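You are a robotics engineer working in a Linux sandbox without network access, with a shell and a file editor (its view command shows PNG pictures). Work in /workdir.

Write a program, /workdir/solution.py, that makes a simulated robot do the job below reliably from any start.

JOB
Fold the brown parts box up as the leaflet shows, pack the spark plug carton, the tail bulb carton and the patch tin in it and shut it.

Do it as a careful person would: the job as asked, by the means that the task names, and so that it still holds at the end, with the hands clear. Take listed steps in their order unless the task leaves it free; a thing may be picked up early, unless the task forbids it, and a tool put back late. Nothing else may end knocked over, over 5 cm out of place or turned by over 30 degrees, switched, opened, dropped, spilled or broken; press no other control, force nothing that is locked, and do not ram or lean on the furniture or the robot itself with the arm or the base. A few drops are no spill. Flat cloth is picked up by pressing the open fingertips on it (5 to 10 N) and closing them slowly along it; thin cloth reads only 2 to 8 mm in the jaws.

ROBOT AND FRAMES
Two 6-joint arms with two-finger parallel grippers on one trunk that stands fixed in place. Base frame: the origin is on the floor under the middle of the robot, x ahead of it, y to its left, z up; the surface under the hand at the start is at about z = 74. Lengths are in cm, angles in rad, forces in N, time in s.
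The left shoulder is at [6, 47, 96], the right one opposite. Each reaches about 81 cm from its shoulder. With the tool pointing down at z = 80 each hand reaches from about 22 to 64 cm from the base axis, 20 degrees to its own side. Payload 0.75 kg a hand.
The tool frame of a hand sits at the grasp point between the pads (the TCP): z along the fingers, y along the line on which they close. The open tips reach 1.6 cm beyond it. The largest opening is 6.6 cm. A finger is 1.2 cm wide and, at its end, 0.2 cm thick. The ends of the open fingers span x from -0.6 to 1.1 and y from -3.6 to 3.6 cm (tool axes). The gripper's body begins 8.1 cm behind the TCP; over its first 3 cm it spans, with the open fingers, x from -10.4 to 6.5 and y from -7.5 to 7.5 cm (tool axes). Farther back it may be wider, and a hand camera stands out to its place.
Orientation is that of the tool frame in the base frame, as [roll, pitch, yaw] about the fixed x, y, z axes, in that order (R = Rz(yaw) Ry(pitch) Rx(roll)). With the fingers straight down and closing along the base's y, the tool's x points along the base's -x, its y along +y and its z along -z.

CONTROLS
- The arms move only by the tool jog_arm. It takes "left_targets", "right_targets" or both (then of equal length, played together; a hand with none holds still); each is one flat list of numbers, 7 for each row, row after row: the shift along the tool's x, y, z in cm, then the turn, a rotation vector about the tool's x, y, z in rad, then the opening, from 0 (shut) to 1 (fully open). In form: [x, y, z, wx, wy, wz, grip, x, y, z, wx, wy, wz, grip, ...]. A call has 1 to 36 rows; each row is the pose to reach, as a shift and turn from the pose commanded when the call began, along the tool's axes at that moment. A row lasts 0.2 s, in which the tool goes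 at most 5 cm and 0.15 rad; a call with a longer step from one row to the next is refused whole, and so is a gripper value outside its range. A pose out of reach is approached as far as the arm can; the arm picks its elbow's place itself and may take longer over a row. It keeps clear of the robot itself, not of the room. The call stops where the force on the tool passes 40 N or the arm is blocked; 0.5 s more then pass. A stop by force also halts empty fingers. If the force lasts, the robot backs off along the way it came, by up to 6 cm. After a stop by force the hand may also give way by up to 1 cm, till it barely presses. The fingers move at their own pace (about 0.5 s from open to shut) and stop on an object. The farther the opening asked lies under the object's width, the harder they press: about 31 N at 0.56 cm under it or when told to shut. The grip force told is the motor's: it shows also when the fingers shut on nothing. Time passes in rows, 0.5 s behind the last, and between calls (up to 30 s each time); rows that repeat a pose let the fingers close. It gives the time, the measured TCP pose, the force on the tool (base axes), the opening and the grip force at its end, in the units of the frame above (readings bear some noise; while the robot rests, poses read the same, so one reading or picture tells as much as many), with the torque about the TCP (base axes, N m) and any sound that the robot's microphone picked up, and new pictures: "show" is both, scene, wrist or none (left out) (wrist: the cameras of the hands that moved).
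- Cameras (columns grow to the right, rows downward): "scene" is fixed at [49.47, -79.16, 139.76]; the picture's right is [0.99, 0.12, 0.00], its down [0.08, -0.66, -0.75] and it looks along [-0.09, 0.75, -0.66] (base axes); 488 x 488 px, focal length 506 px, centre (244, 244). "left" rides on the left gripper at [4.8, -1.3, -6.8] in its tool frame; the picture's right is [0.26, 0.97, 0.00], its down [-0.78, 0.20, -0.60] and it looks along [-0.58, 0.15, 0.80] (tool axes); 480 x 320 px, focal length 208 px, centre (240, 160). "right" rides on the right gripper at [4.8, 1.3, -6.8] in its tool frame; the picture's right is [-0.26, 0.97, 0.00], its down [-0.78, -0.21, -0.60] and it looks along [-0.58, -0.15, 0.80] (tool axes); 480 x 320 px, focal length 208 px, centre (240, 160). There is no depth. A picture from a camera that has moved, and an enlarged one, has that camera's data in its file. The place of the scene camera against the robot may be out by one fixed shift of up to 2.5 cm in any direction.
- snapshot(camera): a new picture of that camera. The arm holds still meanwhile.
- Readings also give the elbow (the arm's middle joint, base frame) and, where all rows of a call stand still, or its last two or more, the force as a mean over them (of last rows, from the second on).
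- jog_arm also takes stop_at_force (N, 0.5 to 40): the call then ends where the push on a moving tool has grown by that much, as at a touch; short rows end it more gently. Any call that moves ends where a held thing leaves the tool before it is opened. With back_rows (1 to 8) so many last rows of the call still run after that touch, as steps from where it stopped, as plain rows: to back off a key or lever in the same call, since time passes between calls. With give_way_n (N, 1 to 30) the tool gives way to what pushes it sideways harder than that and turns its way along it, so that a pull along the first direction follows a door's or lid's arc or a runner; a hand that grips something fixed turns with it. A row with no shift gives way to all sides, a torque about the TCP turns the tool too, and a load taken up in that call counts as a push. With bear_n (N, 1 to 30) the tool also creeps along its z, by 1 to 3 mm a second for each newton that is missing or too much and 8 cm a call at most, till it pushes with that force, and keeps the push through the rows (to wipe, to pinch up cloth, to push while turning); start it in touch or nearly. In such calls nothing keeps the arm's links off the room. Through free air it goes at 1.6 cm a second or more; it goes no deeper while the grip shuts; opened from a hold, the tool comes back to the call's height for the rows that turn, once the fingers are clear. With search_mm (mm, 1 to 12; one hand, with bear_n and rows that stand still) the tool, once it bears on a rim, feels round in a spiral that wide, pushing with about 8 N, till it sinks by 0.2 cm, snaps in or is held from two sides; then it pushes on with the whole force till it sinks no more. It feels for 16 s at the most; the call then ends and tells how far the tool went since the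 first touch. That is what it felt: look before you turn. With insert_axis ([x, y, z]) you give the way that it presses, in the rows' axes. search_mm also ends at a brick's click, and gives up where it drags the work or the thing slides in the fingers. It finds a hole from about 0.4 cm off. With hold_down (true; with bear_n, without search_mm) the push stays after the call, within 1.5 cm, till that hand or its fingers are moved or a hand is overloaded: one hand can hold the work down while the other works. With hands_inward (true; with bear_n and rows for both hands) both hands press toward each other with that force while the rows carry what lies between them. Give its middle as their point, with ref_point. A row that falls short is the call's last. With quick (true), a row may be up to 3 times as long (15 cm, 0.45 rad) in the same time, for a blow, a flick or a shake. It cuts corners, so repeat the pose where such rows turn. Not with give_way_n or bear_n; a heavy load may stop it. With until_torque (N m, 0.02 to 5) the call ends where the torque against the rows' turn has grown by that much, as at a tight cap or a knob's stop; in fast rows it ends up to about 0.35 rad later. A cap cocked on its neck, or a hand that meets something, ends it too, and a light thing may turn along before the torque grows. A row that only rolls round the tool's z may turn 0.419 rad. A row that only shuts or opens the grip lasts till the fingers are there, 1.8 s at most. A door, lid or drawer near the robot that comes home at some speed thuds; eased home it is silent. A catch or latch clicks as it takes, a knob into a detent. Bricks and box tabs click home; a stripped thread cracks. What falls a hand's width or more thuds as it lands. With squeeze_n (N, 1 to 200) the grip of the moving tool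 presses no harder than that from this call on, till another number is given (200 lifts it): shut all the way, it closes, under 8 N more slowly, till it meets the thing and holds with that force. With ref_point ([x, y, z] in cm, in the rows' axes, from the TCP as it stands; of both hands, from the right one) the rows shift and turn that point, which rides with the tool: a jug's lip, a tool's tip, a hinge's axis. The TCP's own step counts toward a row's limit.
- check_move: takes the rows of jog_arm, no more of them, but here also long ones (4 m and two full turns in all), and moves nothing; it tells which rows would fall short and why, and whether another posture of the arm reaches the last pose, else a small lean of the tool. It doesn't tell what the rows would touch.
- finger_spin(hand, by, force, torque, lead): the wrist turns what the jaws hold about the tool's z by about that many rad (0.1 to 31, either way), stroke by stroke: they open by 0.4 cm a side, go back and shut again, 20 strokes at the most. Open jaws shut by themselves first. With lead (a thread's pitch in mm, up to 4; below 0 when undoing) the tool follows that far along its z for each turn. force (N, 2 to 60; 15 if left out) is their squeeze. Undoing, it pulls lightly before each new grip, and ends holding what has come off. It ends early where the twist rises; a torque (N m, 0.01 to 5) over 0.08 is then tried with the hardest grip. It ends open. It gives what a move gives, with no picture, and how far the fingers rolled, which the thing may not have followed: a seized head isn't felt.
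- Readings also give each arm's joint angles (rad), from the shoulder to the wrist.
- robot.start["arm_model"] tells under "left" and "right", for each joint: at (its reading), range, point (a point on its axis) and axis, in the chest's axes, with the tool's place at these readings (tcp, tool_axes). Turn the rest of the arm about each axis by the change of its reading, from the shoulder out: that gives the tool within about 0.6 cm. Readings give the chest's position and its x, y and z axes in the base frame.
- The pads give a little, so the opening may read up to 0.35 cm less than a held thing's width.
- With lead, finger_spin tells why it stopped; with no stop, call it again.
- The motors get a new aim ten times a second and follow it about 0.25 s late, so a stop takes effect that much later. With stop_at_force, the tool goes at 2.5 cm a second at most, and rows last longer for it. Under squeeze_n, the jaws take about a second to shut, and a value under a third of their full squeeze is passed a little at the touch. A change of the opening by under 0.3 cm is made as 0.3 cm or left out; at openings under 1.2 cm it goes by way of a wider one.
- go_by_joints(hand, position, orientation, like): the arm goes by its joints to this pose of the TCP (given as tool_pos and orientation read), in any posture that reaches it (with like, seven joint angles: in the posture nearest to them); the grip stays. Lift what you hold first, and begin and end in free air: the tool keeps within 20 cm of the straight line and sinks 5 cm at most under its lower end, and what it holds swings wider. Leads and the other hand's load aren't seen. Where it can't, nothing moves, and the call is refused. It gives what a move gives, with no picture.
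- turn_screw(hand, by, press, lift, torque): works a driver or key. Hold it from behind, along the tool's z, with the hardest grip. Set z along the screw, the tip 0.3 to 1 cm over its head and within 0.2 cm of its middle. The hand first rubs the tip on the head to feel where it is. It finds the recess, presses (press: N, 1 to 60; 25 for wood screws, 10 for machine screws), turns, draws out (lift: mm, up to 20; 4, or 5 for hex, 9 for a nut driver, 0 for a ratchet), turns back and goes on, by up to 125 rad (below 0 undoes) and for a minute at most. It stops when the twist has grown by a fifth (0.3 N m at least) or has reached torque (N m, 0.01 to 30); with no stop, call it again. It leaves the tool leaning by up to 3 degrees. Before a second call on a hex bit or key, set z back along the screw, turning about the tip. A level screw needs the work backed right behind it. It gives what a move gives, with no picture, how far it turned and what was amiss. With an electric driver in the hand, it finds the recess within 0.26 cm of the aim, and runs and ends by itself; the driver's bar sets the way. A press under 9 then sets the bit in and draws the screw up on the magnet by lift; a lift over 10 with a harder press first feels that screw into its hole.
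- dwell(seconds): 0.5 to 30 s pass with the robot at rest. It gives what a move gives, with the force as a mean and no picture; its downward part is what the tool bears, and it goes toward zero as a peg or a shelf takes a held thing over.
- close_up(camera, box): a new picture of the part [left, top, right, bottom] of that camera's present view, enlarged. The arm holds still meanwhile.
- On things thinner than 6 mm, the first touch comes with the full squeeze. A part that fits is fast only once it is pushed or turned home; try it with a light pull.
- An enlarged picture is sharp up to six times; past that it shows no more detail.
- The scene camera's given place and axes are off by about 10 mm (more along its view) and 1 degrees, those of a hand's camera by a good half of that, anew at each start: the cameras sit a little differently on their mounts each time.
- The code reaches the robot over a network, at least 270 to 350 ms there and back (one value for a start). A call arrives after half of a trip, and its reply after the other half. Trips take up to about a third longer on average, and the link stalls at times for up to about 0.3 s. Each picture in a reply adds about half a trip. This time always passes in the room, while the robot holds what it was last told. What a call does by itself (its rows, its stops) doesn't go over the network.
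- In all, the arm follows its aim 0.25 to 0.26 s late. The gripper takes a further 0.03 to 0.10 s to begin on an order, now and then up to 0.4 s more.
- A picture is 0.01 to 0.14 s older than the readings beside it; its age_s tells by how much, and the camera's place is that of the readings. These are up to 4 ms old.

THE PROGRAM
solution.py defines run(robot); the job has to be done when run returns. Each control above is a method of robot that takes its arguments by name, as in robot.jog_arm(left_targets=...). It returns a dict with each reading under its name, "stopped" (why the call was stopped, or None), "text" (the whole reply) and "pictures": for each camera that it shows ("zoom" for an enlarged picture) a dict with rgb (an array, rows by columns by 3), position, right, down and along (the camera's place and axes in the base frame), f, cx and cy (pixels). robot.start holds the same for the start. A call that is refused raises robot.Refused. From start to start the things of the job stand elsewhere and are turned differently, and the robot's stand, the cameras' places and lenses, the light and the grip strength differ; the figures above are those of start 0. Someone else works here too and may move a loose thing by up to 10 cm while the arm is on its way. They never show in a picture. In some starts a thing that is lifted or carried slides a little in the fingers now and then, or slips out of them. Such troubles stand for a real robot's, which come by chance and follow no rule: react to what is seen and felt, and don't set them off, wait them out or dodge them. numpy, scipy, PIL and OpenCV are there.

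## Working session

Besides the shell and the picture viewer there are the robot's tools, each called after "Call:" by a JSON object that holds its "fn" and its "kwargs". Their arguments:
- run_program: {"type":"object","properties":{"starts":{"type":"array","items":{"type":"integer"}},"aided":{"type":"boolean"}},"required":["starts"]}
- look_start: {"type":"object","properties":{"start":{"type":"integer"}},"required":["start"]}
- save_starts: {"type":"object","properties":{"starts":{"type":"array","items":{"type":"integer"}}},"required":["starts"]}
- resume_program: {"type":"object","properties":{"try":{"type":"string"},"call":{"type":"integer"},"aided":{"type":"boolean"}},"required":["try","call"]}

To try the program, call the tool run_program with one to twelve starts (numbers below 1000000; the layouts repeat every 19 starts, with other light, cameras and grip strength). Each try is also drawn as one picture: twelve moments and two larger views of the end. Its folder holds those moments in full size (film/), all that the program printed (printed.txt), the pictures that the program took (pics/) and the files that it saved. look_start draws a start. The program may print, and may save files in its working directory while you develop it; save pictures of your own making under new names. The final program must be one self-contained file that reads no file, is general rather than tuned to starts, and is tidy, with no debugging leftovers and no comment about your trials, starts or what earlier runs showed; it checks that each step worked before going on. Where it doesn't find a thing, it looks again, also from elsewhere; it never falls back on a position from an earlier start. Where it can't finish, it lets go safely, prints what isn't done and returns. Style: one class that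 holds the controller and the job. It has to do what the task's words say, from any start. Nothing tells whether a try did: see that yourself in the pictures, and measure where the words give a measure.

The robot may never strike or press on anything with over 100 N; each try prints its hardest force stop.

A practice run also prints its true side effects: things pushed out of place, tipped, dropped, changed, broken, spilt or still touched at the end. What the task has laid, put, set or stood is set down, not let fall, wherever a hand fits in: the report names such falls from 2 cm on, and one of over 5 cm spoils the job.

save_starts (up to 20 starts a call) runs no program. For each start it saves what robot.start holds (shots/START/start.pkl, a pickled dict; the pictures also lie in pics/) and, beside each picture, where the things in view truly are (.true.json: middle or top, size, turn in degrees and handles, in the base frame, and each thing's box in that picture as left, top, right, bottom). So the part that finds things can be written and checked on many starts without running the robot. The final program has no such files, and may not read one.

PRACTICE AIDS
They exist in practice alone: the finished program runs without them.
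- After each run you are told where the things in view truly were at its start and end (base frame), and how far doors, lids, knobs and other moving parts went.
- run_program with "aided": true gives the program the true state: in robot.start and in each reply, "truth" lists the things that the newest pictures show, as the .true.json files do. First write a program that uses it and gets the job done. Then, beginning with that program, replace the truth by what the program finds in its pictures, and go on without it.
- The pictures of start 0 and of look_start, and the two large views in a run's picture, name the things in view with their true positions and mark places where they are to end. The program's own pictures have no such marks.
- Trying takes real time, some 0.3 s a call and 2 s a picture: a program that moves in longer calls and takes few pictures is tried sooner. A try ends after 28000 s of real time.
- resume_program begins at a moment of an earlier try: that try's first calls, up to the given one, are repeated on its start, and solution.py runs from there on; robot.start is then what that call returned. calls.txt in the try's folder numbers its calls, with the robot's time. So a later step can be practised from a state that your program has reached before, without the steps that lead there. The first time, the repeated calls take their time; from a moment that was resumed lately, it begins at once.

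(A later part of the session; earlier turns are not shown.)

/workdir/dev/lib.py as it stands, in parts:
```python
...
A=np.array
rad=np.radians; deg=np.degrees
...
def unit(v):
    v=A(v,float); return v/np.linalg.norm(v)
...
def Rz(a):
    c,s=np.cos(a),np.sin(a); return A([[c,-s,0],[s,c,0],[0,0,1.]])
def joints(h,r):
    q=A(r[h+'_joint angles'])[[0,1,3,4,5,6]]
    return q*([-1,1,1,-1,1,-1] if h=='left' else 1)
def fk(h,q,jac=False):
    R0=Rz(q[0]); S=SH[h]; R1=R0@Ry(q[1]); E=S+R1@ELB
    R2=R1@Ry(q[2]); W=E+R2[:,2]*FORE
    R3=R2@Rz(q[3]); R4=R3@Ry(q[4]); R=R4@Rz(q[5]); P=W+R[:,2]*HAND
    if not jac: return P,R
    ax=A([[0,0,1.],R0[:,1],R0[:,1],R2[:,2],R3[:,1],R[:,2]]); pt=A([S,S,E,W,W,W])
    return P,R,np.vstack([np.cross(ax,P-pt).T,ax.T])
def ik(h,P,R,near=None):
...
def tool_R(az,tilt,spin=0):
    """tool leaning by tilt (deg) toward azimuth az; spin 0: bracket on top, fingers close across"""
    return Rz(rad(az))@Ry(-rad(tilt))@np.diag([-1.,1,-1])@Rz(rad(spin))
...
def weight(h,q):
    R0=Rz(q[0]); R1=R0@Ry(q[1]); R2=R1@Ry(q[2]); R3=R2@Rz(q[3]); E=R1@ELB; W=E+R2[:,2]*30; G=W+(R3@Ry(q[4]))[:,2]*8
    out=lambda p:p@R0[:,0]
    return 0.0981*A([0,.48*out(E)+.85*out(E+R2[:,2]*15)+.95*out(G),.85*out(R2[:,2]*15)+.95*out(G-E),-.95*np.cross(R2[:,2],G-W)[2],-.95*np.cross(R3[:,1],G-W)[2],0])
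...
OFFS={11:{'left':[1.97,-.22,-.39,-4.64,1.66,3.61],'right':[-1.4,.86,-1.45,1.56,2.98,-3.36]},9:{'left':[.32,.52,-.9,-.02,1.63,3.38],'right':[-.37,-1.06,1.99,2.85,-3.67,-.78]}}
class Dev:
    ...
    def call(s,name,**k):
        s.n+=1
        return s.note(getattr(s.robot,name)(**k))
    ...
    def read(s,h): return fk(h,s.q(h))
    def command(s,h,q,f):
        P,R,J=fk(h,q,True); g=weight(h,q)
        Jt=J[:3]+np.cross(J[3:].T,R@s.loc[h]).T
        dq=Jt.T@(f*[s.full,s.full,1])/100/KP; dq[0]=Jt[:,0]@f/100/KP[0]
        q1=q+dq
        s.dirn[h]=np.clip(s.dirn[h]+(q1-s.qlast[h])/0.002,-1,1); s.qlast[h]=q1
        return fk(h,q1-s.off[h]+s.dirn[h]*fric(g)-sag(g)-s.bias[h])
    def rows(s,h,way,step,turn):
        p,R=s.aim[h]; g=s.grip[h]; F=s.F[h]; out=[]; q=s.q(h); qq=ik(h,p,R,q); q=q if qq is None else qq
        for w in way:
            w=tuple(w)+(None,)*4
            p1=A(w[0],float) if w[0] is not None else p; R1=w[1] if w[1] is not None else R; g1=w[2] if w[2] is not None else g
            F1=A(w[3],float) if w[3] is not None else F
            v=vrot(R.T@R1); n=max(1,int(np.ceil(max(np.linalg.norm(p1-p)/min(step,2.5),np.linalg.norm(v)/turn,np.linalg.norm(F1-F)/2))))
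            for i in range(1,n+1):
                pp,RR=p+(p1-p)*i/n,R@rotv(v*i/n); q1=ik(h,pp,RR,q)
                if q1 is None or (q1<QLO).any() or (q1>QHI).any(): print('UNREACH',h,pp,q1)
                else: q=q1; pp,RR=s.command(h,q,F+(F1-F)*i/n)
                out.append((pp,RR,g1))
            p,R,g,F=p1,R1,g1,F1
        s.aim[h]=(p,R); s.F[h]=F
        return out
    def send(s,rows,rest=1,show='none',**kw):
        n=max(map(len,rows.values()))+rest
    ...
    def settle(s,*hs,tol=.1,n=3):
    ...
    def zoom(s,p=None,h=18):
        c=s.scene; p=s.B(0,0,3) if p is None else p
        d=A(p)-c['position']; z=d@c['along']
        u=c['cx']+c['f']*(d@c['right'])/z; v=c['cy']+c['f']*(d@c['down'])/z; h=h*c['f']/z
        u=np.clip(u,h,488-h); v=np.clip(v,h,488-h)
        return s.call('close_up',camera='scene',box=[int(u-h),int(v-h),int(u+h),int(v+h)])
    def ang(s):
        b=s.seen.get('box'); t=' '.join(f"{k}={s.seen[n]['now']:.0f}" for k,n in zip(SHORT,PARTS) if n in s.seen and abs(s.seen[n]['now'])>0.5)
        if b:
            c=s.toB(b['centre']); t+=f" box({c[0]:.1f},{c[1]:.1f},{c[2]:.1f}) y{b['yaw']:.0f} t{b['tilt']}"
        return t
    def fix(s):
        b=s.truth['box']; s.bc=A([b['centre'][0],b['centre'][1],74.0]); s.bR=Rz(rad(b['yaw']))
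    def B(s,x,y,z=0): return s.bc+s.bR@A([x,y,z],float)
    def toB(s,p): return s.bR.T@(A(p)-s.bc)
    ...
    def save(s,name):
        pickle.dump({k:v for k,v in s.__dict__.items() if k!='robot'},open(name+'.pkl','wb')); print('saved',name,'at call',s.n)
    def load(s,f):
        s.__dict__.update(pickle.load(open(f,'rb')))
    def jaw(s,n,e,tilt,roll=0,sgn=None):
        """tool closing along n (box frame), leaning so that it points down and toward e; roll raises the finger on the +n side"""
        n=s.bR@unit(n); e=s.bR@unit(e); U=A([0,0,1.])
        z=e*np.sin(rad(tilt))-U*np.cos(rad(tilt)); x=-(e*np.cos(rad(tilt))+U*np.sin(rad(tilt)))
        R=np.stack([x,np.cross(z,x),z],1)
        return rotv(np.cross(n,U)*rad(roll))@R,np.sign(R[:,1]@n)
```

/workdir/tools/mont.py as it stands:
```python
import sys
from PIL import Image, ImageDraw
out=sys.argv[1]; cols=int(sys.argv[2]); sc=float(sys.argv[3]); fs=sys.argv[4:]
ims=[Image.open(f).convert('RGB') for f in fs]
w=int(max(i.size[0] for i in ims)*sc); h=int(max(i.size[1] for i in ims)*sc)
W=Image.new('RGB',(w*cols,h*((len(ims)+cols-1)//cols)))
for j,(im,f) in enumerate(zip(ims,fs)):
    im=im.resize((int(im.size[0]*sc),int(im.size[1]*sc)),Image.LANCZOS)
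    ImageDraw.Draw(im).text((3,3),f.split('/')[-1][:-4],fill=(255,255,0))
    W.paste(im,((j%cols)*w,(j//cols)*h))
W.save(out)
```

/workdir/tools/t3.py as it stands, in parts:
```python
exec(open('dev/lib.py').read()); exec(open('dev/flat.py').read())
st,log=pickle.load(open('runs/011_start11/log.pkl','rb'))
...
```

```bash
cd /workdir; head -24 runs/033_start11/printed.txt; ls runs/033_start11/pics; python3 tools/mont.py pics/a.png 2 1 runs/033_start11/pics/*zoom.png
```

```text
6 pressed in (-0.74 -0.23 0.34) out (5.78 -0.04 0.05) w 6.53 F [ 6 -8 16]  box(0.0,0.0,0.1) y180 t0
7 shut in (-0.41 -0.31 0.22) out (5.16 -0.34 -0.05) w 5.58 F [ 1  1 18]  box(0.3,-0.1,0.1) y180 t0
8 peel in (-0.38 0.04 0.46) out (3.81 0.01 3.37) w 5.1 F [-6  7 23] Rs=40 box(0.1,0.0,0.1) y-180 t0
10 again in (-0.99 -0.20 0.38) out (5.61 -0.22 0.37) w 6.6 F [ 4 -2 21] Rs=17 box(-0.2,-0.2,0.1) y-180 t0
11 shut in (-0.81 -0.35 0.32) out (4.63 -0.41 0.32) w 5.44 F [ 1  0 18] Rs=17 box(-0.1,-0.2,0.1) y-180 t0
12 peel2 in (-0.92 -0.05 0.46) out (2.96 -0.12 3.61) w 5.0 F [-6 10 24] Rs=60 box(-0.2,-0.1,0.1) y-179 t0
14 again in (-0.97 -0.23 0.28) out (5.63 -0.28 0.27) w 6.6 F [ 4 -5 18] Rs=29 box(-0.8,-0.1,0.2) y-179 t0
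15 close in (-0.66 -0.22 0.40) out (3.62 -0.28 1.16) w 4.35 F [-6  8 24] Rs=36 box(-0.5,-0.2,0.1) y-179 t0
16 close in (-1.33 0.47 0.47) out (2.58 0.46 1.74) w 4.11 F [-8  7 28] Rs=46 box(-1.3,0.4,0.1) y-178 t0
17 captured in (-1.14 0.76 1.83) out (1.13 0.72 2.63) w 2.41 F [-2  3 12] Rs=62 box(-1.8,0.6,0.1) y-178 t0
18 over in (-2.24 0.66 2.33) out (-0.87 0.63 3.71) w 1.94 F [ 2 -1 16] Rs=95 box(-1.8,0.6,0.1) y-178 t0
19 held in (-1.35 -0.06 1.21) out (-1.21 -0.06 1.35) w 0.2 F [0 0 6] Rs=135 Rfe=-1 Rbe=-1 box(-0.1,0.2,0.1) y-179 t0
21 back in (-0.24 0.01 1.52) out (-0.04 0.02 1.48) w 0.2 F [ 0 -1  5] Rs=80 Rfe=-1 Rbe=-1 box(-0.2,0.5,0.1) y-179 t0
slid [41.8  9.4 74. ] Rs=80 Rfe=-1 Rbe=-1 box(0.0,0.0,0.2) y178 t0
27 off l [11.1  -3.59  6.14] err [ 0.18 -0.8  -1.46] F [-1  2 -2] Rs=80 Rfe=-1 Rbe=-1 box(0.0,0.0,0.2) y178 t0
33 pressed in (-0.58 -0.11 0.56) out (5.77 0.03 0.26) w 6.36 F [-14  10  30] Rs=80 Rfe=-1 box(0.0,0.0,0.2) y178 t0
34 shut in (-0.07 -0.16 0.51) out (5.54 -0.07 0.32) w 5.61 F [ 5 -1 14] Rs=80 Rfe=-1 box(-0.2,0.1,0.1) y178 t0
35 peel in (0.10 -0.59 0.43) out (1.09 -0.56 1.09) w 1.19 F [-1  3  8] Rs=80 Rfe=-1 Rbe=-1 box(-0.1,0.1,0.1) y179 t0
UNREACH left [51.03 11.01 76.77] [-0.66  0.74  1.69 -1.98  0.04  3.05]
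NOTE left hand out of reach, approached as far as the arm can: row 6 (row 6: joint 6 at its end (1 is at the shoulder); short by 0.3 cm and 0.017 rad)
37 again in (-1.86 -0.17 0.55) out (4.72 0.31 0.23) w 6.6 F [-2  1 23] Rs=80 Rfe=-1 box(1.7,1.0,0.2) y-178 t0
38 shut in (-0.90 0.07 0.45) out (4.00 0.17 0.29) w 4.9 F [-5  4 20] Rs=80 Rfe=-1 box(1.3,1.2,0.2) y-178 t0
NOTE left hand out of reach, approached as far as the arm can: row 12 (row 12: the arm can't take that pose from this posture; short by 0.4 cm and 0.035 rad)
39 peel2 in (-0.30 0.14 0.38) out (-0.30 0.14 0.38) w 0.0 F [0 0 6] Rs=80 Rfe=-1 Rbe=-1 box(0.5,1.2,0.1) y-179 t0
000_left.json
000_left.png
000_right.json
000_right.png
000_scene.json
000_scene.png
028_zoom.json
028_zoom.png
064_zoom.json
064_zoom.png
```

View /workdir/pics/a.png

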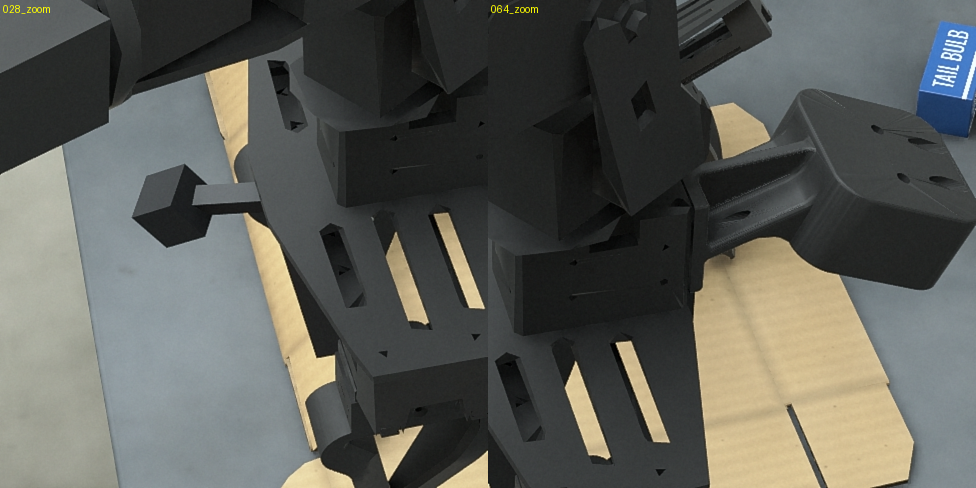

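```bash
cd /workdir; python3 - <<'EOF'
import re
s=open('dev/lib.py').read()
s=s.replace("""else: q=q1; pp,RR=s.command(h,q,F+(F1-F)*i/n)""","""else:
                    if np.abs(q1-q).max()>.35 or abs(q1[4])<.25 or q1[1]>1.12: warn=q1
                    q=q1; pp,RR=s.command(h,q,F+(F1-F)*i/n)""")
s=s.replace("out=[]; q=s.q(h); qq","out=[]; warn=None; q=s.q(h); qq")
s=s.replace("        s.aim[h]=(p,R); s.F[h]=F\n","        s.aim[h]=(p,R); s.F[h]=F\n        if warn is not None: print('WARN',h,warn)\n")
open('dev/lib.py','w').write(s)
EOF
cat > dev/prim.py <<'EOF'
U=A([0,0,1.]); N=None
class Pinch:
    """one hand pivoting about a fingertip, in the plane square to a crease"""
    def __init__(s,d,h,hinge,n,e,tilt):
        s.d,s.h,s.hinge,s.n,s.e=d,h,A(hinge,float),A(n,float),e; s.tilt=tilt if callable(tilt) else (lambda r:tilt); s.sg=d.jaw(n,e,10)[1]; s.side=-1
    def way(s,u,z,roll,w,P=0,grip=None):
        d=s.d; t=s.tilt(roll); R,_=d.jaw(s.n,s.e,t,roll); d.loc[s.h]=A([.85 if t>0 else -.15,s.side*s.sg*w/2,1.65])
        return (d.B(*(s.hinge+s.n*u+U*z))-R@d.loc[s.h],R,min(1,w/6.6) if grip is None else grip,A([0,0,-P]))
    def go(s,*ws,tag=None,**k):
        s.d.go(**{s.h:[s.way(*w) for w in ws]},**k)
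        if tag is not None: s.rep(tag)
    def rep(s,tag):
        d,h=s.d,s.h; p,R=d.read(h); w=d.r[h+'_width']; f=lambda k:d.toB(p+R@[.85,k*s.sg*w/2,1.65])-s.hinge
        g=lambda v:'(%.2f %.2f %.2f)'%(v@s.n,v@unit(s.e),v[2])
        print(d.n,tag,'in',g(f(-1)),'out',g(f(1)),'w',w,'F',A(d.r[h+'_force']).round().astype(int),d.ang())
def crease(d,h,hinge,n,e,r,tilt,P=16,S=6,final=48,hold=30):
    k=Pinch(d,h,hinge,n,e,tilt); g=min(.9,(6.6-r)*.6); u=-g
    k.go((u,7,-3.5,6.6),(u,1.3,-3.5,6.6)); d.settle(h)
    k.go((u,.3,-3.5,6.6),(u,.3,-3.5,6.6,P),step=.5,rest=2,tag='pressed')
    k.go((u,.3,-3.5,r+g,P,0),rest=6,squeeze_n=S,tag='shut')
    w=d.r[h+'_width']
    k.go((u,.3,10,w-.05,P,0),turn=.06,tag='peel')
    k.go((u,.3,38,w-.3,P,0),turn=.06,tag='peel')
    k.go((u,.3,38,d.r[h+'_width'],3,0)); k.go((u,.3,38,6.6,3),(u,.3,38,6.6,3),(u,.3,0,6.6,3))
    k.side=1
    k.go((r+.4,.1,-10,6.6,2),(r+.1,.1,-10,5.6,2),(r,.1,-10,4.8,2),rest=2,tag='again',squeeze_n=12)
    k.go((r-.1,.1,-10,3.7,0,0),rest=3,tag='wedge')
    def arc(a,roll,w,dd=1.4):
        c,s=np.cos(rad(a)),np.sin(rad(a)); b=rad(roll-6.5)
        return (r*c+.15*s+dd*np.sin(b),.15+r*s-.15*c-dd*np.cos(b),roll,w,0,0)
    k.go(arc(30,-8,2.4),step=.4,tag='lift')
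    k.go(arc(50,-4,1.3),step=.4,tag='lift',squeeze_n=20)
    k.go(arc(80,0,.3),step=.4,rest=2,tag='captured')
    k.go(*[arc(83+a,a,.3) for a in np.linspace(10,final,4)],turn=.06,rest=2,tag='over')
    if hold: d.call('dwell',seconds=hold); k.rep('held')
    d.zoom(d.B(*hinge),h=12)
    k.go(*[arc(83+a,a,.3) for a in (35,20,5,0)],turn=.08,tag='back')
    return k
def slide(d,h,x,y,yaw):
    """carry the held blank over the table to this pose"""
    d.fix(); p,R=d.aim[h]; bR=Rz(rad(yaw)); T=bR@d.bR.T
    d.go(**{h:[(A([x,y,74.])+T@(p-d.bc),T@R)]},step=1,turn=.05); d.settle(h); d.fix(); print('slid',d.bc,d.ang())
def letgo(d,h,w=2.5,up=5):
    d.go(**{h:[(N,N,w/6.6)]},rest=2); p,R=d.aim[h]; d.go(**{h:[(p-R[:,2]*up,)]}); d.rep(h,'off')
PARK={'right':(26,-38,100),'left':(26,38,100)}
EOF
cat > dev/e11.py <<'EOF'
def run(robot):
    d=Dev(robot)
    d.go(right=[(PARK['right'],)])
    crease(d,'left',(9.65,0,0),(1,0,0),(0,1,0),5.07,15)
    slide(d,'left',41,13,180); letgo(d,'left'); d.fix()
    d.go(left=[(d.B(-10,-5,14),)])
    crease(d,'left',(-9.65,-3,0),(-1,0,0),(0,1,0),5.07,lambda r:np.interp(r,[-10,0,40],[28,22,3])); letgo(d,'left')
    d.save('sides')
EOF
cat dev/lib.py dev/prim.py dev/e11.py > solution.py
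```

```text
(no output)
```

Call:
{"fn": "run_program", "kwargs": {"starts": [11], "aided": true}}

```text
start 11: the program crashed; ended at 74 s after 20 calls; force stops 0; side effects: none; picture: runs/034_start11/film.png
truly, at the start (base frame, cm): brown parts box middle [44.5, 6.3, 74.1], turned 180.0 degrees; spark plug carton middle [37.9, 43.3, 75.2], turned -113.0 degrees; brown parts box inside top [44.5, 6.1, 74.3], turned 180.0 degrees; tail bulb carton middle [64.9, 19.1, 75.3], turned 61.0 degrees; patch tin middle [54.6, -40.4, 75.0], turned -101.0 degrees; brown parts box right lid wing middle [33.2, -13.9, 74.1], turned to 0.0 degrees (shut 90.0, open 0.0); brown parts box right back ear middle [32.2, -3.8, 74.1], turned to 0.0 degrees (shut 90.0, open 0.0); brown parts box lid middle [44.3, -13.6, 74.1], turned to 0.0 degrees (shut 90.0, open 0.0); brown parts box right front ear middle [32.3, 16.6, 74.1], turned to -0.0 degrees (shut 90.0, open 0.0); brown parts box back wall middle [44.4, -3.9, 74.1], turned to -0.0 degrees (shut 90.0, open 0.0); brown parts box inner wall middle [44.6, 22.3, 74.1], turned to -0.0 degrees (shut 90.0, open 0.0); brown parts box lid flap middle [44.3, -22.9, 74.1], turned to 0.0 degrees (shut 90.0, open 0.0); brown parts box wall top middle [44.6, 19.4, 74.1], turned to -0.0 degrees (shut 90.0, open 0.0); brown parts box front wall middle [44.5, 16.5, 74.1], turned to -0.0 degrees (shut 90.0, open 0.0); brown parts box right side middle [32.3, 6.4, 74.1], turned to 0.0 degrees (shut 90.0, open 0.0); brown parts box left lid wing middle [55.5, -14.0, 74.1], turned to 0.0 degrees (shut 90.0, open 0.0)
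truly, at the end (base frame, cm): brown parts box middle [45.6, 6.0, 74.2], turned 180.0 degrees; spark plug carton middle [37.9, 43.3, 75.2], turned -113.0 degrees; brown parts box inside top [45.6, 5.8, 74.3], turned 180.0 degrees; tail bulb carton middle [64.9, 19.1, 75.3], turned 61.0 degrees; patch tin middle [54.6, -40.4, 75.0], turned -101.0 degrees; brown parts box right side middle [33.5, 6.0, 75.0], turned to 19.9 degrees (shut 90.0, open 0.0); brown parts box right front ear middle [33.6, 16.3, 75.0], turned to 0.0 degrees (shut 90.0, open 0.0); brown parts box right back ear middle [33.5, -4.1, 75.0], turned to 0.0 degrees (shut 90.0, open 0.0); brown parts box front wall middle [45.6, 16.2, 74.2], turned to 0.0 degrees (shut 90.0, open 0.0); brown parts box back wall middle [45.5, -4.3, 74.2], turned to -0.0 degrees (shut 90.0, open 0.0); brown parts box wall top middle [45.7, 19.1, 74.2], turned to 0.0 degrees (shut 90.0, open 0.0); brown parts box inner wall middle [45.7, 21.9, 74.2], turned to -0.0 degrees (shut 90.0, open 0.0); brown parts box left side middle [57.8, 5.9, 74.2], turned to 0.0 degrees (shut 90.0, open 0.0); brown parts box right lid wing middle [34.3, -14.2, 74.2], turned to 0.0 degrees (shut 90.0, open 0.0); brown parts box left front ear middle [57.8, 16.1, 74.2], turned to 0.0 degrees (shut 90.0, open 0.0); brown parts box lid middle [45.4, -14.0, 74.2], turned to 0.0 degrees (shut 90.0, open 0.0)
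truly, parts that move: brown parts box right lid wing turns from 90 (shut) to 0 (open) degrees: 0 at the start, 0 to 0 on the way, 0 at the end; brown parts box right back ear turns from 90 (shut) to 0 (open) degrees: 0 at the start, 0 to 0 on the way, 0 at the end; brown parts box lid turns from 90 (shut) to 0 (open) degrees: 0 at the start, 0 to 0 on the way, 0 at the end; brown parts box right front ear turns from 90 (shut) to 0 (open) degrees: -0 at the start, -0 to -0 on the way, 0 at the end; brown parts box back wall turns from 90 (shut) to 0 (open) degrees: -0 at the start, -0 to -0 on the way, -0 at the end; brown parts box inner wall turns from 90 (shut) to 0 (open) degrees: -0 at the start, -0 to -0 on the way, -0 at the end; brown parts box lid flap turns from 90 (shut) to 0 (open) degrees: 0 at the start, 0 to 0 on the way, 0 at the end; brown parts box wall top turns from 90 (shut) to 0 (open) degrees: -0 at the start, -0 to -0 on the way, 0 at the end
-180 t0
STOPPED stopped in row 6 (left hand): the held thing left the tool; the commanded pose is now the measured one
12 again in (0.10 -0.00 1.67) out (4.81 0.01 0.78) w 4.79 F [ 2 -3 -2] Rs=20 box(-0.3,0.3,0.2) y-180 t0
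13 wedge in (1.30 0.11 1.65) out (4.23 0.12 1.09) w 2.99 F [ 3 -3 -2] Rs=20 box(-0.3,0.3,0.2) y-180 t0
14 lift in (2.81 0.16 2.32) out (2.81 0.16 2.32) w 0.0 F [-1  0 -2] Rs=20 box(-1.1,0.3,0.2) y180 t0
15 lift in (2.36 0.17 3.51) out (2.36 0.17 3.51) w 0.0 F [ 1  0 -2] Rs=20 box(-1.1,0.3,0.2) y180 t0
16 captured in (0.53 0.24 4.93) out (0.53 0.24 4.93) w 0.0 F [-2  3  0] Rs=20 box(-1.1,0.3,0.2) y180 t0
UNREACH left [38.58  5.91 78.13] [-0.65  1.25  0.61 -0.72  1.78  0.83]
WARN left [-0.66  1.18  0.73 -0.68  1.7   0.87]
17 over in (-3.06 -0.23 4.78) out (-3.06 -0.23 4.78) w 0.0 F [0 0 0] Rs=20 box(-1.1,0.3,0.2) y180 t0
18 held in (-3.00 -0.21 4.56) out (-3.00 -0.21 4.56) w 0.0 F [0 0 1] Rs=20 box(-1.1,0.3,0.2) y180 t0
WARN left [-0.67  1.16  0.77 -0.67  1.67  0.89]
Traceback (most recent call last):
  File "solution.py", line 248, in run
    crease(d,'left',(9.65,0,0),(1,0,0),(0,1,0),5.07,15)
    ~~~~~~^^^^^^^^^^^^^^^^^^^^^^^^^^^^^^^^^^^^^^^^^^^^^
  File "solution.py", line 236, in crease
    k.go(*[arc(83+a,a,.3) for a in (35,20,5,0)],turn=.08,tag='back')
    ~~~~^^^^^^^^^^^^^^^^^^^^^^^^^^^^^^^^^^^^^^^^^^^^^^^^^^^^^^^^^^^^
  File "solution.py", line 209, in go
    s.d.go(**{s.h:[s.way(*w) for w in ws]},**k)
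    ~~~~~~^^^^^^^^^^^^^^^^^^^^^^^^^^^^^^^^^^^^^
  File "solution.py", line 117, in go
    return s.send({h:s.rows(h,w,step,turn) for h,w in (('left',left),('right',right)) if w},**kw)
           ~~~~~~^^^^^^^^^^^^^^^^^^^^^^^^^^^^^^^^^^^^^^^^^^^^^^^^^^^^^^^^^^^^^^^^^^^^^^^^^^^^^^^^
  File "solution.py", line 111, in send
    s.call('jog_arm',show=show if k+36>=n else 'none',**a,**kw)
    ~~~~~~^^^^^^^^^^^^^^^^^^^^^^^^^^^^^^^^^^^^^^^^^^^^^^^^^^^^^
  File "solution.py", line 72, in call
    return s.note(getattr(s.robot,name)(**k))
                  ~~~~~~~~~~~~~~~~~~~~~^^^^^
Refused: row 1 steps farther than a row can; nothing moved
```

```bash
cd /workdir; cat > tools/last.sh <<'EOF'
#!/bin/bash
# montage of the newest run's zoom pictures, and the head of its prints
r=$(ls -d /workdir/runs/* | tail -1); echo $r
n=$(wc -c < $r/printed.txt); if [ $n -gt 2900 ]; then head -c $((n-2800)) $r/printed.txt; fi
f=$(ls $r/pics/*zoom.png 2>/dev/null); [ -n "$f" ] && python3 /workdir/tools/mont.py /workdir/pics/a.png ${1:-3} ${2:-0.9} $f
EOF
chmod +x tools/last.sh; tools/last.sh 2
```

```text
/workdir/runs/034_start11
```

```bash
cd /workdir; cat runs/034_start11/printed.txt | head -8; cat > dev/e12.py <<'EOF'
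import time
def run(robot):
    d=Dev(robot); rng=np.random.default_rng(1); log=[]; t0=time.time()
    d.go(right=[(PARK['right'],)])
    print(d.r['text']); print(list(d.r.keys()))
    for i in range(60):
        h='left'
        if i%3==0:
            while True:
                p=A([rng.uniform(30,55),rng.uniform(0,32),rng.uniform(82,92)]); R=tool_R(rng.uniform(-100,0),rng.uniform(0,35),rng.uniform(-40,40)); q=ik(h,p,R,d.q(h))
                if q is not None and q[1]<1.05 and q[4]>.3 and abs(q[3])<1.5: break
            d.go(left=[(p,R)],rest=4)
        else: d.go(left=[(p+rng.normal(size=3)*.7,R)],rest=4)
        log.append(dict(cmd=d.cmd[h],aim=d.aim[h],r={k:v for k,v in d.r.items() if k.startswith(h)}))
    print(time.time()-t0)
    pickle.dump(log,open('log.pkl','wb'))
EOF
cat dev/lib.py dev/prim.py dev/e12.py > solution.py
```

```text
6 pressed in (-0.76 -0.35 0.29) out (5.76 -0.15 -0.00) w 6.53 F [ 6 -8 16]  box(0.0,0.0,0.1) y180 t0
7 shut in (-0.66 -0.38 0.30) out (5.08 -0.38 0.02) w 5.75 F [ 0  2 18]  box(0.2,-0.1,0.1) y180 t0
8 peel in (-0.62 -0.31 0.33) out (4.97 -0.30 1.34) w 5.68 F [-4  5 21] Rs=15 box(0.2,-0.1,0.1) y180 t0
9 peel in (-0.77 0.02 0.50) out (3.48 0.03 3.77) w 5.37 F [-8 10 24] Rs=45 box(0.1,0.1,0.1) y-180 t0
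STOPPED stopped in row 6 (left hand): the held thing left the tool; the commanded pose is now the measured one
12 again in (0.10 -0.00 1.67) out (4.81 0.01 0.78) w 4.79 F [ 2 -3 -2] Rs=20 box(-0.3,0.3,0.2) y-180 t0
13 wedge in (1.30 0.11 1.65) out (4.23 0.12 1.09) w 2.99 F [ 3 -3 -2] Rs=20 box(-0.3,0.3,0.2) y-180 t0
14 lift in (2.81 0.16 2.32) out (2.81 0.16 2.32) w 0.0 F [-1  0 -2] Rs=20 box(-1.1,0.3,0.2) y180 t0
```

Call:
{"fn": "run_program", "kwargs": {"starts": [11], "aided": true}}

```text
start 11: the program ran to its end; ended at 151 s after 61 calls; force stops 0; side effects: none; picture: runs/035_start11/film.png
truly, at the start (base frame, cm): brown parts box middle [44.5, 6.3, 74.1], turned 180.0 degrees; spark plug carton middle [37.9, 43.3, 75.2], turned -113.0 degrees; brown parts box inside top [44.5, 6.1, 74.3], turned 180.0 degrees; tail bulb carton middle [64.9, 19.1, 75.3], turned 61.0 degrees; patch tin middle [54.6, -40.4, 75.0], turned -101.0 degrees; brown parts box right lid wing middle [33.2, -13.9, 74.1], turned to 0.0 degrees (shut 90.0, open 0.0); brown parts box right back ear middle [32.2, -3.8, 74.1], turned to 0.0 degrees (shut 90.0, open 0.0); brown parts box lid middle [44.3, -13.6, 74.1], turned to 0.0 degrees (shut 90.0, open 0.0); brown parts box right front ear middle [32.3, 16.6, 74.1], turned to -0.0 degrees (shut 90.0, open 0.0); brown parts box back wall middle [44.4, -3.9, 74.1], turned to -0.0 degrees (shut 90.0, open 0.0); brown parts box inner wall middle [44.6, 22.3, 74.1], turned to -0.0 degrees (shut 90.0, open 0.0); brown parts box lid flap middle [44.3, -22.9, 74.1], turned to 0.0 degrees (shut 90.0, open 0.0); brown parts box wall top middle [44.6, 19.4, 74.1], turned to -0.0 degrees (shut 90.0, open 0.0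); brown parts box front wall middle [44.5, 16.5, 74.1], turned to -0.0 degrees (shut 90.0, open 0.0); brown parts box right side middle [32.3, 6.4, 74.1], turned to 0.0 degrees (shut 90.0, open 0.0); brown parts box left lid wing middle [55.5, -14.0, 74.1], turned to 0.0 degrees (shut 90.0, open 0.0)
truly, at the end (base frame, cm): brown parts box middle [44.5, 6.3, 74.1], turned 180.0 degrees; spark plug carton middle [37.9, 43.3, 75.2], turned -113.0 degrees; brown parts box inside top [44.5, 6.1, 74.3], turned 180.0 degrees; tail bulb carton middle [64.9, 19.1, 75.3], turned 61.0 degrees; patch tin middle [54.6, -40.4, 75.0], turned -101.0 degrees; brown parts box right side middle [32.3, 6.4, 74.1], turned to 0.0 degrees (shut 90.0, open 0.0); brown parts box right back ear middle [32.2, -3.8, 74.1], turned to 0.0 degrees (shut 90.0, open 0.0); brown parts box back wall middle [44.4, -3.9, 74.1], turned to -0.0 degrees (shut 90.0, open 0.0); brown parts box right front ear middle [32.3, 16.6, 74.1], turned to -0.0 degrees (shut 90.0, open 0.0); brown parts box front wall middle [44.5, 16.5, 74.1], turned to -0.0 degrees (shut 90.0, open 0.0); brown parts box wall top middle [44.6, 19.4, 74.1], turned to -0.0 degrees (shut 90.0, open 0.0); brown parts box right lid wing middle [33.2, -13.9, 74.1], turned to 0.0 degrees (shut 90.0, open 0.0); brown parts box lid middle [44.3, -13.6, 74.1], turned to 0.0 degrees (shut 90.0, open 0.0); brown parts box left side middle [56.7, 6.2, 74.1], turned to 0.0 degrees (shut 90.0, open 0.0); brown parts box inner wall middle [44.6, 22.3, 74.1], turned to -0.0 degrees (shut 90.0, open 0.0); brown parts box left back ear middle [56.6, -4.0, 74.1], turned to 0.0 degrees (shut 90.0, open 0.0)
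truly, parts that move: brown parts box right lid wing turns from 90 (shut) to 0 (open) degrees: 0 at the start, 0 to 0 on the way, 0 at the end; brown parts box right back ear turns from 90 (shut) to 0 (open) degrees: 0 at the start, 0 to 0 on the way, 0 at the end; brown parts box lid turns from 90 (shut) to 0 (open) degrees: 0 at the start, 0 to 0 on the way, 0 at the end; brown parts box right front ear turns from 90 (shut) to 0 (open) degrees: -0 at the start, -0 to -0 on the way, -0 at the end; brown parts box back wall turns from 90 (shut) to 0 (open) degrees: -0 at the start, -0 to -0 on the way, -0 at the end; brown parts box inner wall turns from 90 (shut) to 0 (open) degrees: -0 at the start, -0 to -0 on the way, -0 at the end; brown parts box lid flap turns from 90 (shut) to 0 (open) degrees: 0 at the start, 0 to 0 on the way, 0 at the end; brown parts box wall top turns from 90 (shut) to 0 (open) degrees: -0 at the start, -0 to -0 on the way, -0 at the end
clock: 3.1
left_tool_pos: [35.2, 22.46, 103.03]
left_orientation: [3.134, -0.012, 3.14]
left_force: [0.4, 0.2, -0.8]
left_ft_torque: [0.02, 0.03, 0.02]
left_width: 6.6
left_finger_force: 0.1
left_joint angles: [0.698, 0.086, 0.0, 1.564, 0.002, 1.506, 0.695]
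left_elbow: [12.51, 41.5, 125.4]
right_tool_pos: [26.45, -37.73, 99.43]
right_orientation: [-3.112, -0.002, -3.127]
right_force: [2.3, 1.1, -0.1]
right_ft_torque: [0.02, -0.02, 0.0]
right_width: 6.6
right_finger_force: 0.0
right_joint angles: [0.449, -0.412, 0.0, 2.201, -0.026, 1.368, 0.44]
right_elbow: [0.12, -49.79, 125.9]
right joints allow a turn about the tool's z of: [2.618, -3.491]
chest position: [0.0, 0.01, 95.99]
chest axes: [[1.0, 0.0, 0.0], [0.0, 1.0, 0.0], [0.0, 0.0, 1.0]]
['stopped', 'text', 'clock', 'left_tool_pos', 'left_orientation', 'left_force', 'left_ft_torque', 'left_width', 'left_finger_force', 'left_joint angles', 'left_elbow', 'right_tool_pos', 'right_orientation', 'right_force', 'right_ft_torque', 'right_width', 'right_finger_force', 'right_joint angles', 'right_elbow', "right joints allow a turn about the tool's z of", 'chest position', 'chest axes', 'truth', 'pictures']
75.57907962799072
```

```bash
cd /workdir; cat > tools/t4.py <<'EOF'
exec(open('/workdir/dev/lib.py').read())
log=pickle.load(open('/workdir/runs/035_start11/log.pkl','rb')); h='left'
print(log[3]['r'])
D=[];T=[];G=[];E=[];Q=[];C=[]
for l in log:
    r=l['r']; q=joints(h,r); q=ik(h,A(r['left_tool_pos']),Rot.from_euler('xyz',r['left_orientation']).as_matrix(),q) if 0 else q
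    qc=ik(h,*l['cmd'],q); P,R,J=fk(h,q,True)
    F=A(r.get('left_mean force',r['left_force'])); tau=J[:3].T@F/100+J[3:].T@A(r['left_ft_torque'])
    D.append(qc-q);T.append(tau);G.append(weight(h,q));Q.append(q);C.append(qc)
    E.append(fk(h,q+rad(OFFS[11][h]))[0]-l['aim'][0])
D,T,G,E,Q,C=map(A,(D,T,G,E,Q,C))
for j in range(6):
    X=np.c_[T[:,j],G[:,j],np.ones(len(D))]; c=np.linalg.lstsq(X,D[:,j]*1000,rcond=None)[0]
    print(j,'mrad/Nm',c,'KP',-1000/c[0],'std',D[:,j].std()*1000,'res',(D[:,j]*1000-X@c).std(),'tau std',T[:,j].std())
print('err',E.mean(0),E.std(0)); print(E[::3].std(0),E[1::3].std(0))
dq=np.diff(Q,axis=0)*1000
for j in range(6):
    print(j); print(np.c_[dq[:,j],D[1:,j]*1000,T[1:,j],G[1:,j]][:24].T)
EOF
python3 tools/t4.py
```

```text
{'left_tool_pos': [38.47, 24.9, 84.42], 'left_orientation': [3.094, 0.087, 2.3], 'left_force': [-0.7, 0.2, -1.7], 'left_mean force': [-0.82, 0.4, -1.42], 'left_ft_torque': [-0.05, -0.08, 0.0], 'left_width': 6.6, 'left_finger_force': 0.2, 'left_joint angles': [0.613, 0.281, 0.0, 1.97, -0.038, 0.796, -0.202], 'left_elbow': [17.52, 38.91, 123.2], "left joints allow a turn about the tool's z of": [2.793, -3.142]}
0 mrad/Nm [-1.05  0.    1.23] KP 952.162086342114 std 2.8706880732549025 res 2.866995980056141 tau std 0.1385847769612822
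1 mrad/Nm [  2.92  -0.1  -22.47] KP -342.2649495079115 std 14.759426417322672 res 14.726409887475594 tau std 0.3367947490740415
2 mrad/Nm [ -8.45   3.55 -19.79] KP 118.36898050910004 std 9.64791408675875 res 5.666852283872718 tau std 0.9302279516012084
3 mrad/Nm [-9.88  4.24  3.48] KP 101.21029257108172 std 3.2918002422864636 res 3.236098119583777 tau std 0.05178736468569612
4 mrad/Nm [ 3.65 -3.75  7.08] KP -273.6175192094041 std 6.114937026086628 res 5.627260839664333 tau std 0.6518069156063814
5 mrad/Nm [-17.04   0.    -3.9 ] KP 58.69680755902032 std 5.745837635832358 res 5.726387901984147 tau std 0.027726506387744355
err [ 0.05 -0.17 -0.2 ] [0.09 0.1  0.12]
[0.1  0.08 0.12] [0.1  0.11 0.12]
0
[[   3.      0.   -124.     -8.     28.    124.     27.     -1.   -311.    -10.      7.     57.      9.      3.   -434.      0.    -16.    871.      5.     -5.   -511.    -18.     12.    297.  ]
 [   4.17    0.1    -1.07   -5.23   -0.89    2.64    1.03   -1.67   -4.23   -4.75    1.31    4.01    3.49    3.65    0.69   -3.79   -3.27    4.02    8.69   -0.77    2.83    0.4     2.25    2.82]
 [  -0.01    0.02   -0.05    0.15    0.05    0.01   -0.1     0.03    0.15    0.11    0.04    0.03   -0.04    0.09    0.46   -0.26   -0.36   -0.3     0.25   -0.09   -0.23    0.07   -0.18    0.11]
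 [   0.      0.      0.      0.      0.      0.      0.      0.      0.      0.      0.      0.      0.      0.      0.      0.      0.      0.      0.      0.      0.      0.      0.      0.  ]]
1
[[ -11.      9.    -19.     -9.    -26.    440.     -7.    -19.   -465.      4.     -9.   -124.     -1.     31.    449.     -9.    -18.   -104.    -27.     18.    490.    -61.     12.   -333.  ]
 [ -34.1    -8.85  -24.75  -31.48  -27.25   -8.73  -44.58  -44.84  -35.09  -14.06  -33.1   -16.87  -26.7    -5.68   -4.69  -37.72  -36.07   -4.01  -34.15  -12.42  -12.96  -34.85   -4.24  -35.61]
 [   0.18    0.18    0.57    0.05    0.17    0.41   -0.1     0.57    0.13   -0.46    0.75    0.3     0.11    0.17    0.16    0.36    0.38    0.13    0.31    0.07    0.68   -0.22    0.72    0.03]
 [   6.32    6.42    6.36    6.29    6.17    9.22    9.14    9.09    5.8     5.77    5.77    5.17    5.09    5.31    8.58    8.55    8.45    7.57    7.4     7.52   10.14    9.89    9.94    8.43]]
2
[[  14.    -24.    -32.     13.     10.   -813.     40.     -5.    888.     21.    -14.     12.     32.    -35.   -639.      0.     17.    192.     30.    -23.   -853.    120.    -14.    477.  ]
 [   0.8   -15.83  -14.06   -1.3    -6.56  -14.77   13.09   -1.04   -0.33   -1.83  -14.84  -14.63   -0.2   -18.58  -19.32    1.62    1.52  -23.     -2.63  -12.95   -6.2   -12.57  -19.68   -0.64]
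 [  -0.73    0.8     0.61   -0.8    -0.56    1.1    -1.19   -0.03   -0.73   -0.42    0.53    0.58   -0.58    0.77    0.94   -0.8    -0.79    0.85   -0.73    0.82    1.26   -1.4     1.38   -1.08]
 [   3.12    3.16    3.22    3.2     3.25    3.94    3.89    3.92    3.2     3.14    3.19    3.4     3.33    3.34    3.96    3.98    3.98    3.65    3.64    3.65    4.07    4.02    4.03    3.97]]
3
[[  -4.      2.   -147.      0.     -5.    -31.     -4.      2.   -429.    -16.     21.    548.      2.     -2.    373.      2.      4.   -967.      1.      4.    398.      5.     -3.   -116.  ]
 [   7.33    2.42   -0.09    2.28    3.56   -0.66    0.4     0.66    6.26    8.16    6.      3.9     1.87    2.2     5.84    1.79    6.26    4.75    0.99    4.16    5.47    0.35    0.72   -3.56]
 [  -0.01   -0.1    -0.03    0.09    0.03    0.02   -0.01   -0.03    0.03   -0.01    0.01   -0.09   -0.05    0.     -0.06    0.05   -0.01    0.13   -0.04    0.1    -0.08   -0.02   -0.05   -0.  ]
 [  -0.06   -0.06   -0.02   -0.02   -0.01   -0.      0.     -0.      0.14    0.13    0.14   -0.05   -0.05   -0.05   -0.21   -0.21   -0.21    0.22    0.22    0.22    0.04    0.04    0.04    0.1 ]]
4
[[   2.     14.    152.     -2.     16.    377.    -26.     24.   -541.    -31.     29.    177.    -27.      0.    -87.      9.      5.    143.      4.     -2.    436.    -64.     -2.   -295.  ]
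 [   6.09   12.04   11.59    2.99   10.17   10.02   -7.39    0.83    6.13   10.6    12.83   12.91    2.9    14.5     9.85    8.81    9.35   11.8     8.29    7.63   -0.38    8.13    7.89    1.62]
 [  -0.4     0.35    0.11   -0.44   -0.46    0.67   -0.9    -0.27   -0.41   -0.06   -0.02    0.15   -0.31    0.43    0.56   -0.67   -0.71    0.46   -0.63    0.52    0.91   -1.19    0.94   -0.73]
 [   0.14    0.14    0.07    0.07    0.07    0.07    0.06    0.06    0.11    0.11    0.11    0.1     0.09    0.1     0.24    0.24    0.23    0.09    0.08    0.09    0.08    0.08    0.08    0.19]]
5
[[    7.      -2.     813.      -8.      31.    1220.      33.     -10.     260.       7.     -21.   -1667.       4.       5.   -1274.       0.     -18.    2170.       5.     -12.     -77.
    -14.      16.    -522.  ]
 [    0.12     1.02     3.61    -6.05    -1.14     3.33    -0.4     -0.1    -19.26   -17.08    -9.81    -8.63    -0.25    -1.4     -4.03    -5.35    -6.26    -4.92     2.21    -5.48     2.86
     -1.88    -0.73    -2.75]
 [   -0.04    -0.05    -0.       0.01    -0.       0.01    -0.01     0.01     0.04     0.01    -0.05    -0.05    -0.04    -0.02    -0.02     0.01    -0.       0.05    -0.02     0.01     0.01
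     -0.03     0.02     0.01]
 [    0.       0.       0.       0.       0.       0.       0.       0.       0.       0.       0.       0.       0.       0.       0.       0.       0.       0.       0.       0.       0.
      0.       0.       0.  ]]
```

```bash
cd /workdir; cat >> tools/t4.py <<'EOF'
print('-----')
Fs=[];Ts=[];Js=[]
for l,q in zip(log,Q):
    r=l['r']; Fs.append(r.get('left_mean force',r['left_force'])); Ts.append(r['left_ft_torque']); Js.append(fk(h,q,True)[2])
Fs,Ts,Js=map(A,(Fs,Ts,Js)); print(Fs.std(0),Ts.std(0))
print(np.c_[Fs,Ts,D*1000][:30])
for j in range(6):
    X=np.c_[G[:,j],np.ones(len(D))]; D[:,j]-=X@np.linalg.lstsq(X,D[:,j],rcond=None)[0]
for name,Jf in (('full',lambda J:np.linalg.inv(np.vstack([J[:3]/100,J[3:]]).T)[:3]),('ls',lambda J:np.linalg.pinv(J[:3].T/100)),('three',lambda J:np.c_[np.linalg.inv(J[:3,:3].T/100),np.zeros((3,3))])):
    M=np.concatenate([Jf(J)*d[None] for J,d in zip(Js,D)]); y=Fs.ravel(); c=np.linalg.lstsq(M,y,rcond=None)[0]; print(name,c,(y-M@c).std(),y.std())
EOF
python3 tools/t4.py | sed -n '/-----/,$p'
```

```text
-----
[2.73 2.45 0.82] [0.06 0.07 0.03]
[[  0.46  -0.33   1.24   0.02   0.08   0.04   1.68  -6.81  -4.35   6.61   8.96  -4.38]
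 [  2.46  -1.34  -1.1    0.06   0.08   0.06   4.17 -34.1    0.8    7.33   6.09   0.12]
 [ -2.09   0.95   0.05  -0.08  -0.06   0.03   0.1   -8.85 -15.83   2.42  12.04   1.02]
 [ -0.82   0.4   -1.42  -0.05  -0.08   0.    -1.07 -24.75 -14.06  -0.09  11.59   3.61]
 [  2.51  -1.25  -0.7    0.07   0.07  -0.01  -5.23 -31.48  -1.3    2.28   2.99  -6.05]
 [  1.8   -1.01  -1.21  -0.04  -0.06   0.    -0.89 -27.25  -6.56   3.56  10.17  -1.14]
 [ -3.49   1.8   -0.3   -0.04  -0.11  -0.01   2.64  -8.73 -14.77  -0.66  10.02   3.33]
 [  4.25  -2.25  -0.62   0.05   0.03   0.01   1.03 -44.58  13.09   0.4   -7.39  -0.4 ]
 [  1.39  -0.58  -1.29  -0.04   0.03  -0.01  -1.67 -44.84  -1.04   0.66   0.83  -0.1 ]
 [  2.09  -1.72  -0.85   0.09   0.03  -0.05  -4.23 -35.09  -0.33   6.26   6.13 -19.26]
 [  0.49  -0.03   1.23   0.03   0.05  -0.03  -4.75 -14.06  -1.83   8.16  10.6  -17.08]
 [ -0.11   0.03  -2.18  -0.09  -0.05   0.07   1.31 -33.1  -14.84   6.    12.83  -9.81]
 [ -0.97   0.7   -0.92  -0.1   -0.06   0.04   4.01 -16.87 -14.63   3.9   12.91  -8.63]
 [  1.59  -1.52  -0.54   0.06   0.09   0.05   3.49 -26.7   -0.2    1.87   2.9   -0.25]
 [ -1.54   1.35   0.06   0.04  -0.01   0.03   3.65  -5.68 -18.58   2.2   14.5   -1.4 ]
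 [ -1.04   3.28   0.06  -0.07   0.01  -0.02   0.69  -4.69 -19.32   5.84   9.85  -4.03]
 [  1.79  -3.58  -1.21  -0.04   0.    -0.04  -3.79 -37.72   1.62   1.79   8.81  -5.35]
 [  1.57  -3.64  -1.27  -0.08   0.03  -0.05  -3.27 -36.07   1.52   6.26   9.35  -6.26]
 [ -2.79   0.54   0.06   0.05  -0.1   -0.01   4.02  -4.01 -23.     4.75  11.8   -4.92]
 [  3.14  -0.87  -1.28   0.02  -0.03   0.04   8.69 -34.15  -2.63   0.99   8.29   2.21]
 [ -2.6    0.97   0.35  -0.02   0.01  -0.02  -0.77 -12.42 -12.95   4.16   7.63  -5.48]
 [ -3.68   3.24  -0.38  -0.08  -0.02  -0.01   2.83 -12.96  -6.2    5.47  -0.38   2.86]
 [  4.36  -4.52  -0.72   0.03   0.03   0.03   0.4  -34.85 -12.57   0.35   8.13  -1.88]
 [ -3.64   3.38  -0.4   -0.07  -0.01  -0.02   2.25  -4.24 -19.68   0.72   7.89  -0.73]
 [  3.92  -2.06  -0.41   0.07   0.08  -0.02   2.82 -35.61  -0.64  -3.56   1.62  -2.75]
 [  3.47  -1.85  -0.6   -0.01  -0.04  -0.02   0.7  -36.03   0.43   5.43  -0.39  -1.57]
 [ -3.15   1.62  -0.27  -0.06  -0.09   0.04  -0.1   -5.38 -18.43   2.6   13.12  -4.08]
 [ -2.3    2.49   0.35   0.03   0.1    0.02  -0.58  -5.66 -17.18   7.08   1.09 -10.11]
 [  0.5   -0.45   1.3    0.06   0.03  -0.02   0.96  -8.22  -0.19   3.87  -0.09  -3.65]
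 [  3.07  -3.57  -1.2   -0.1   -0.05   0.    -0.3  -40.05  -1.11   2.35   7.89  -9.77]]
full [-12.4  -46.99  -9.53  -2.91   8.5   -0.02] 1.0455770346337996 2.1997839477245638
ls [ -12.12  -36.16 -130.24   31.4   -66.98   -0.  ] 1.2398946929028016 2.1997839477245638
three [-12.15 -34.26 -37.74   0.     0.     0.  ] 1.3113800627996102 2.1997839477245638
```

```bash
cd /workdir; cat runs/034_start11/calls.txt | cut -c1-260 | sed -n 8,14p; cat > dev/look.py <<'EOF'
def run(robot):
    d=Dev(robot); print(d.r['text']); d.zoom(d.B(10,0,2),h=9); d.call('snapshot',camera='left'); print(d.ang())
    k=Pinch(d,'left',(9.65,0,0),(1,0,0),(0,1,0),15); k.rep('now')
EOF
cat dev/lib.py dev/prim.py dev/look.py > solution.py
```

```text
8 19.6 s jog_arm
9 23.0 s jog_arm
10 24.9 s jog_arm
11 27.8 s jog_arm
12 29.9 s jog_arm
13 31.6 s jog_arm
14 33.2 s jog_arm
```

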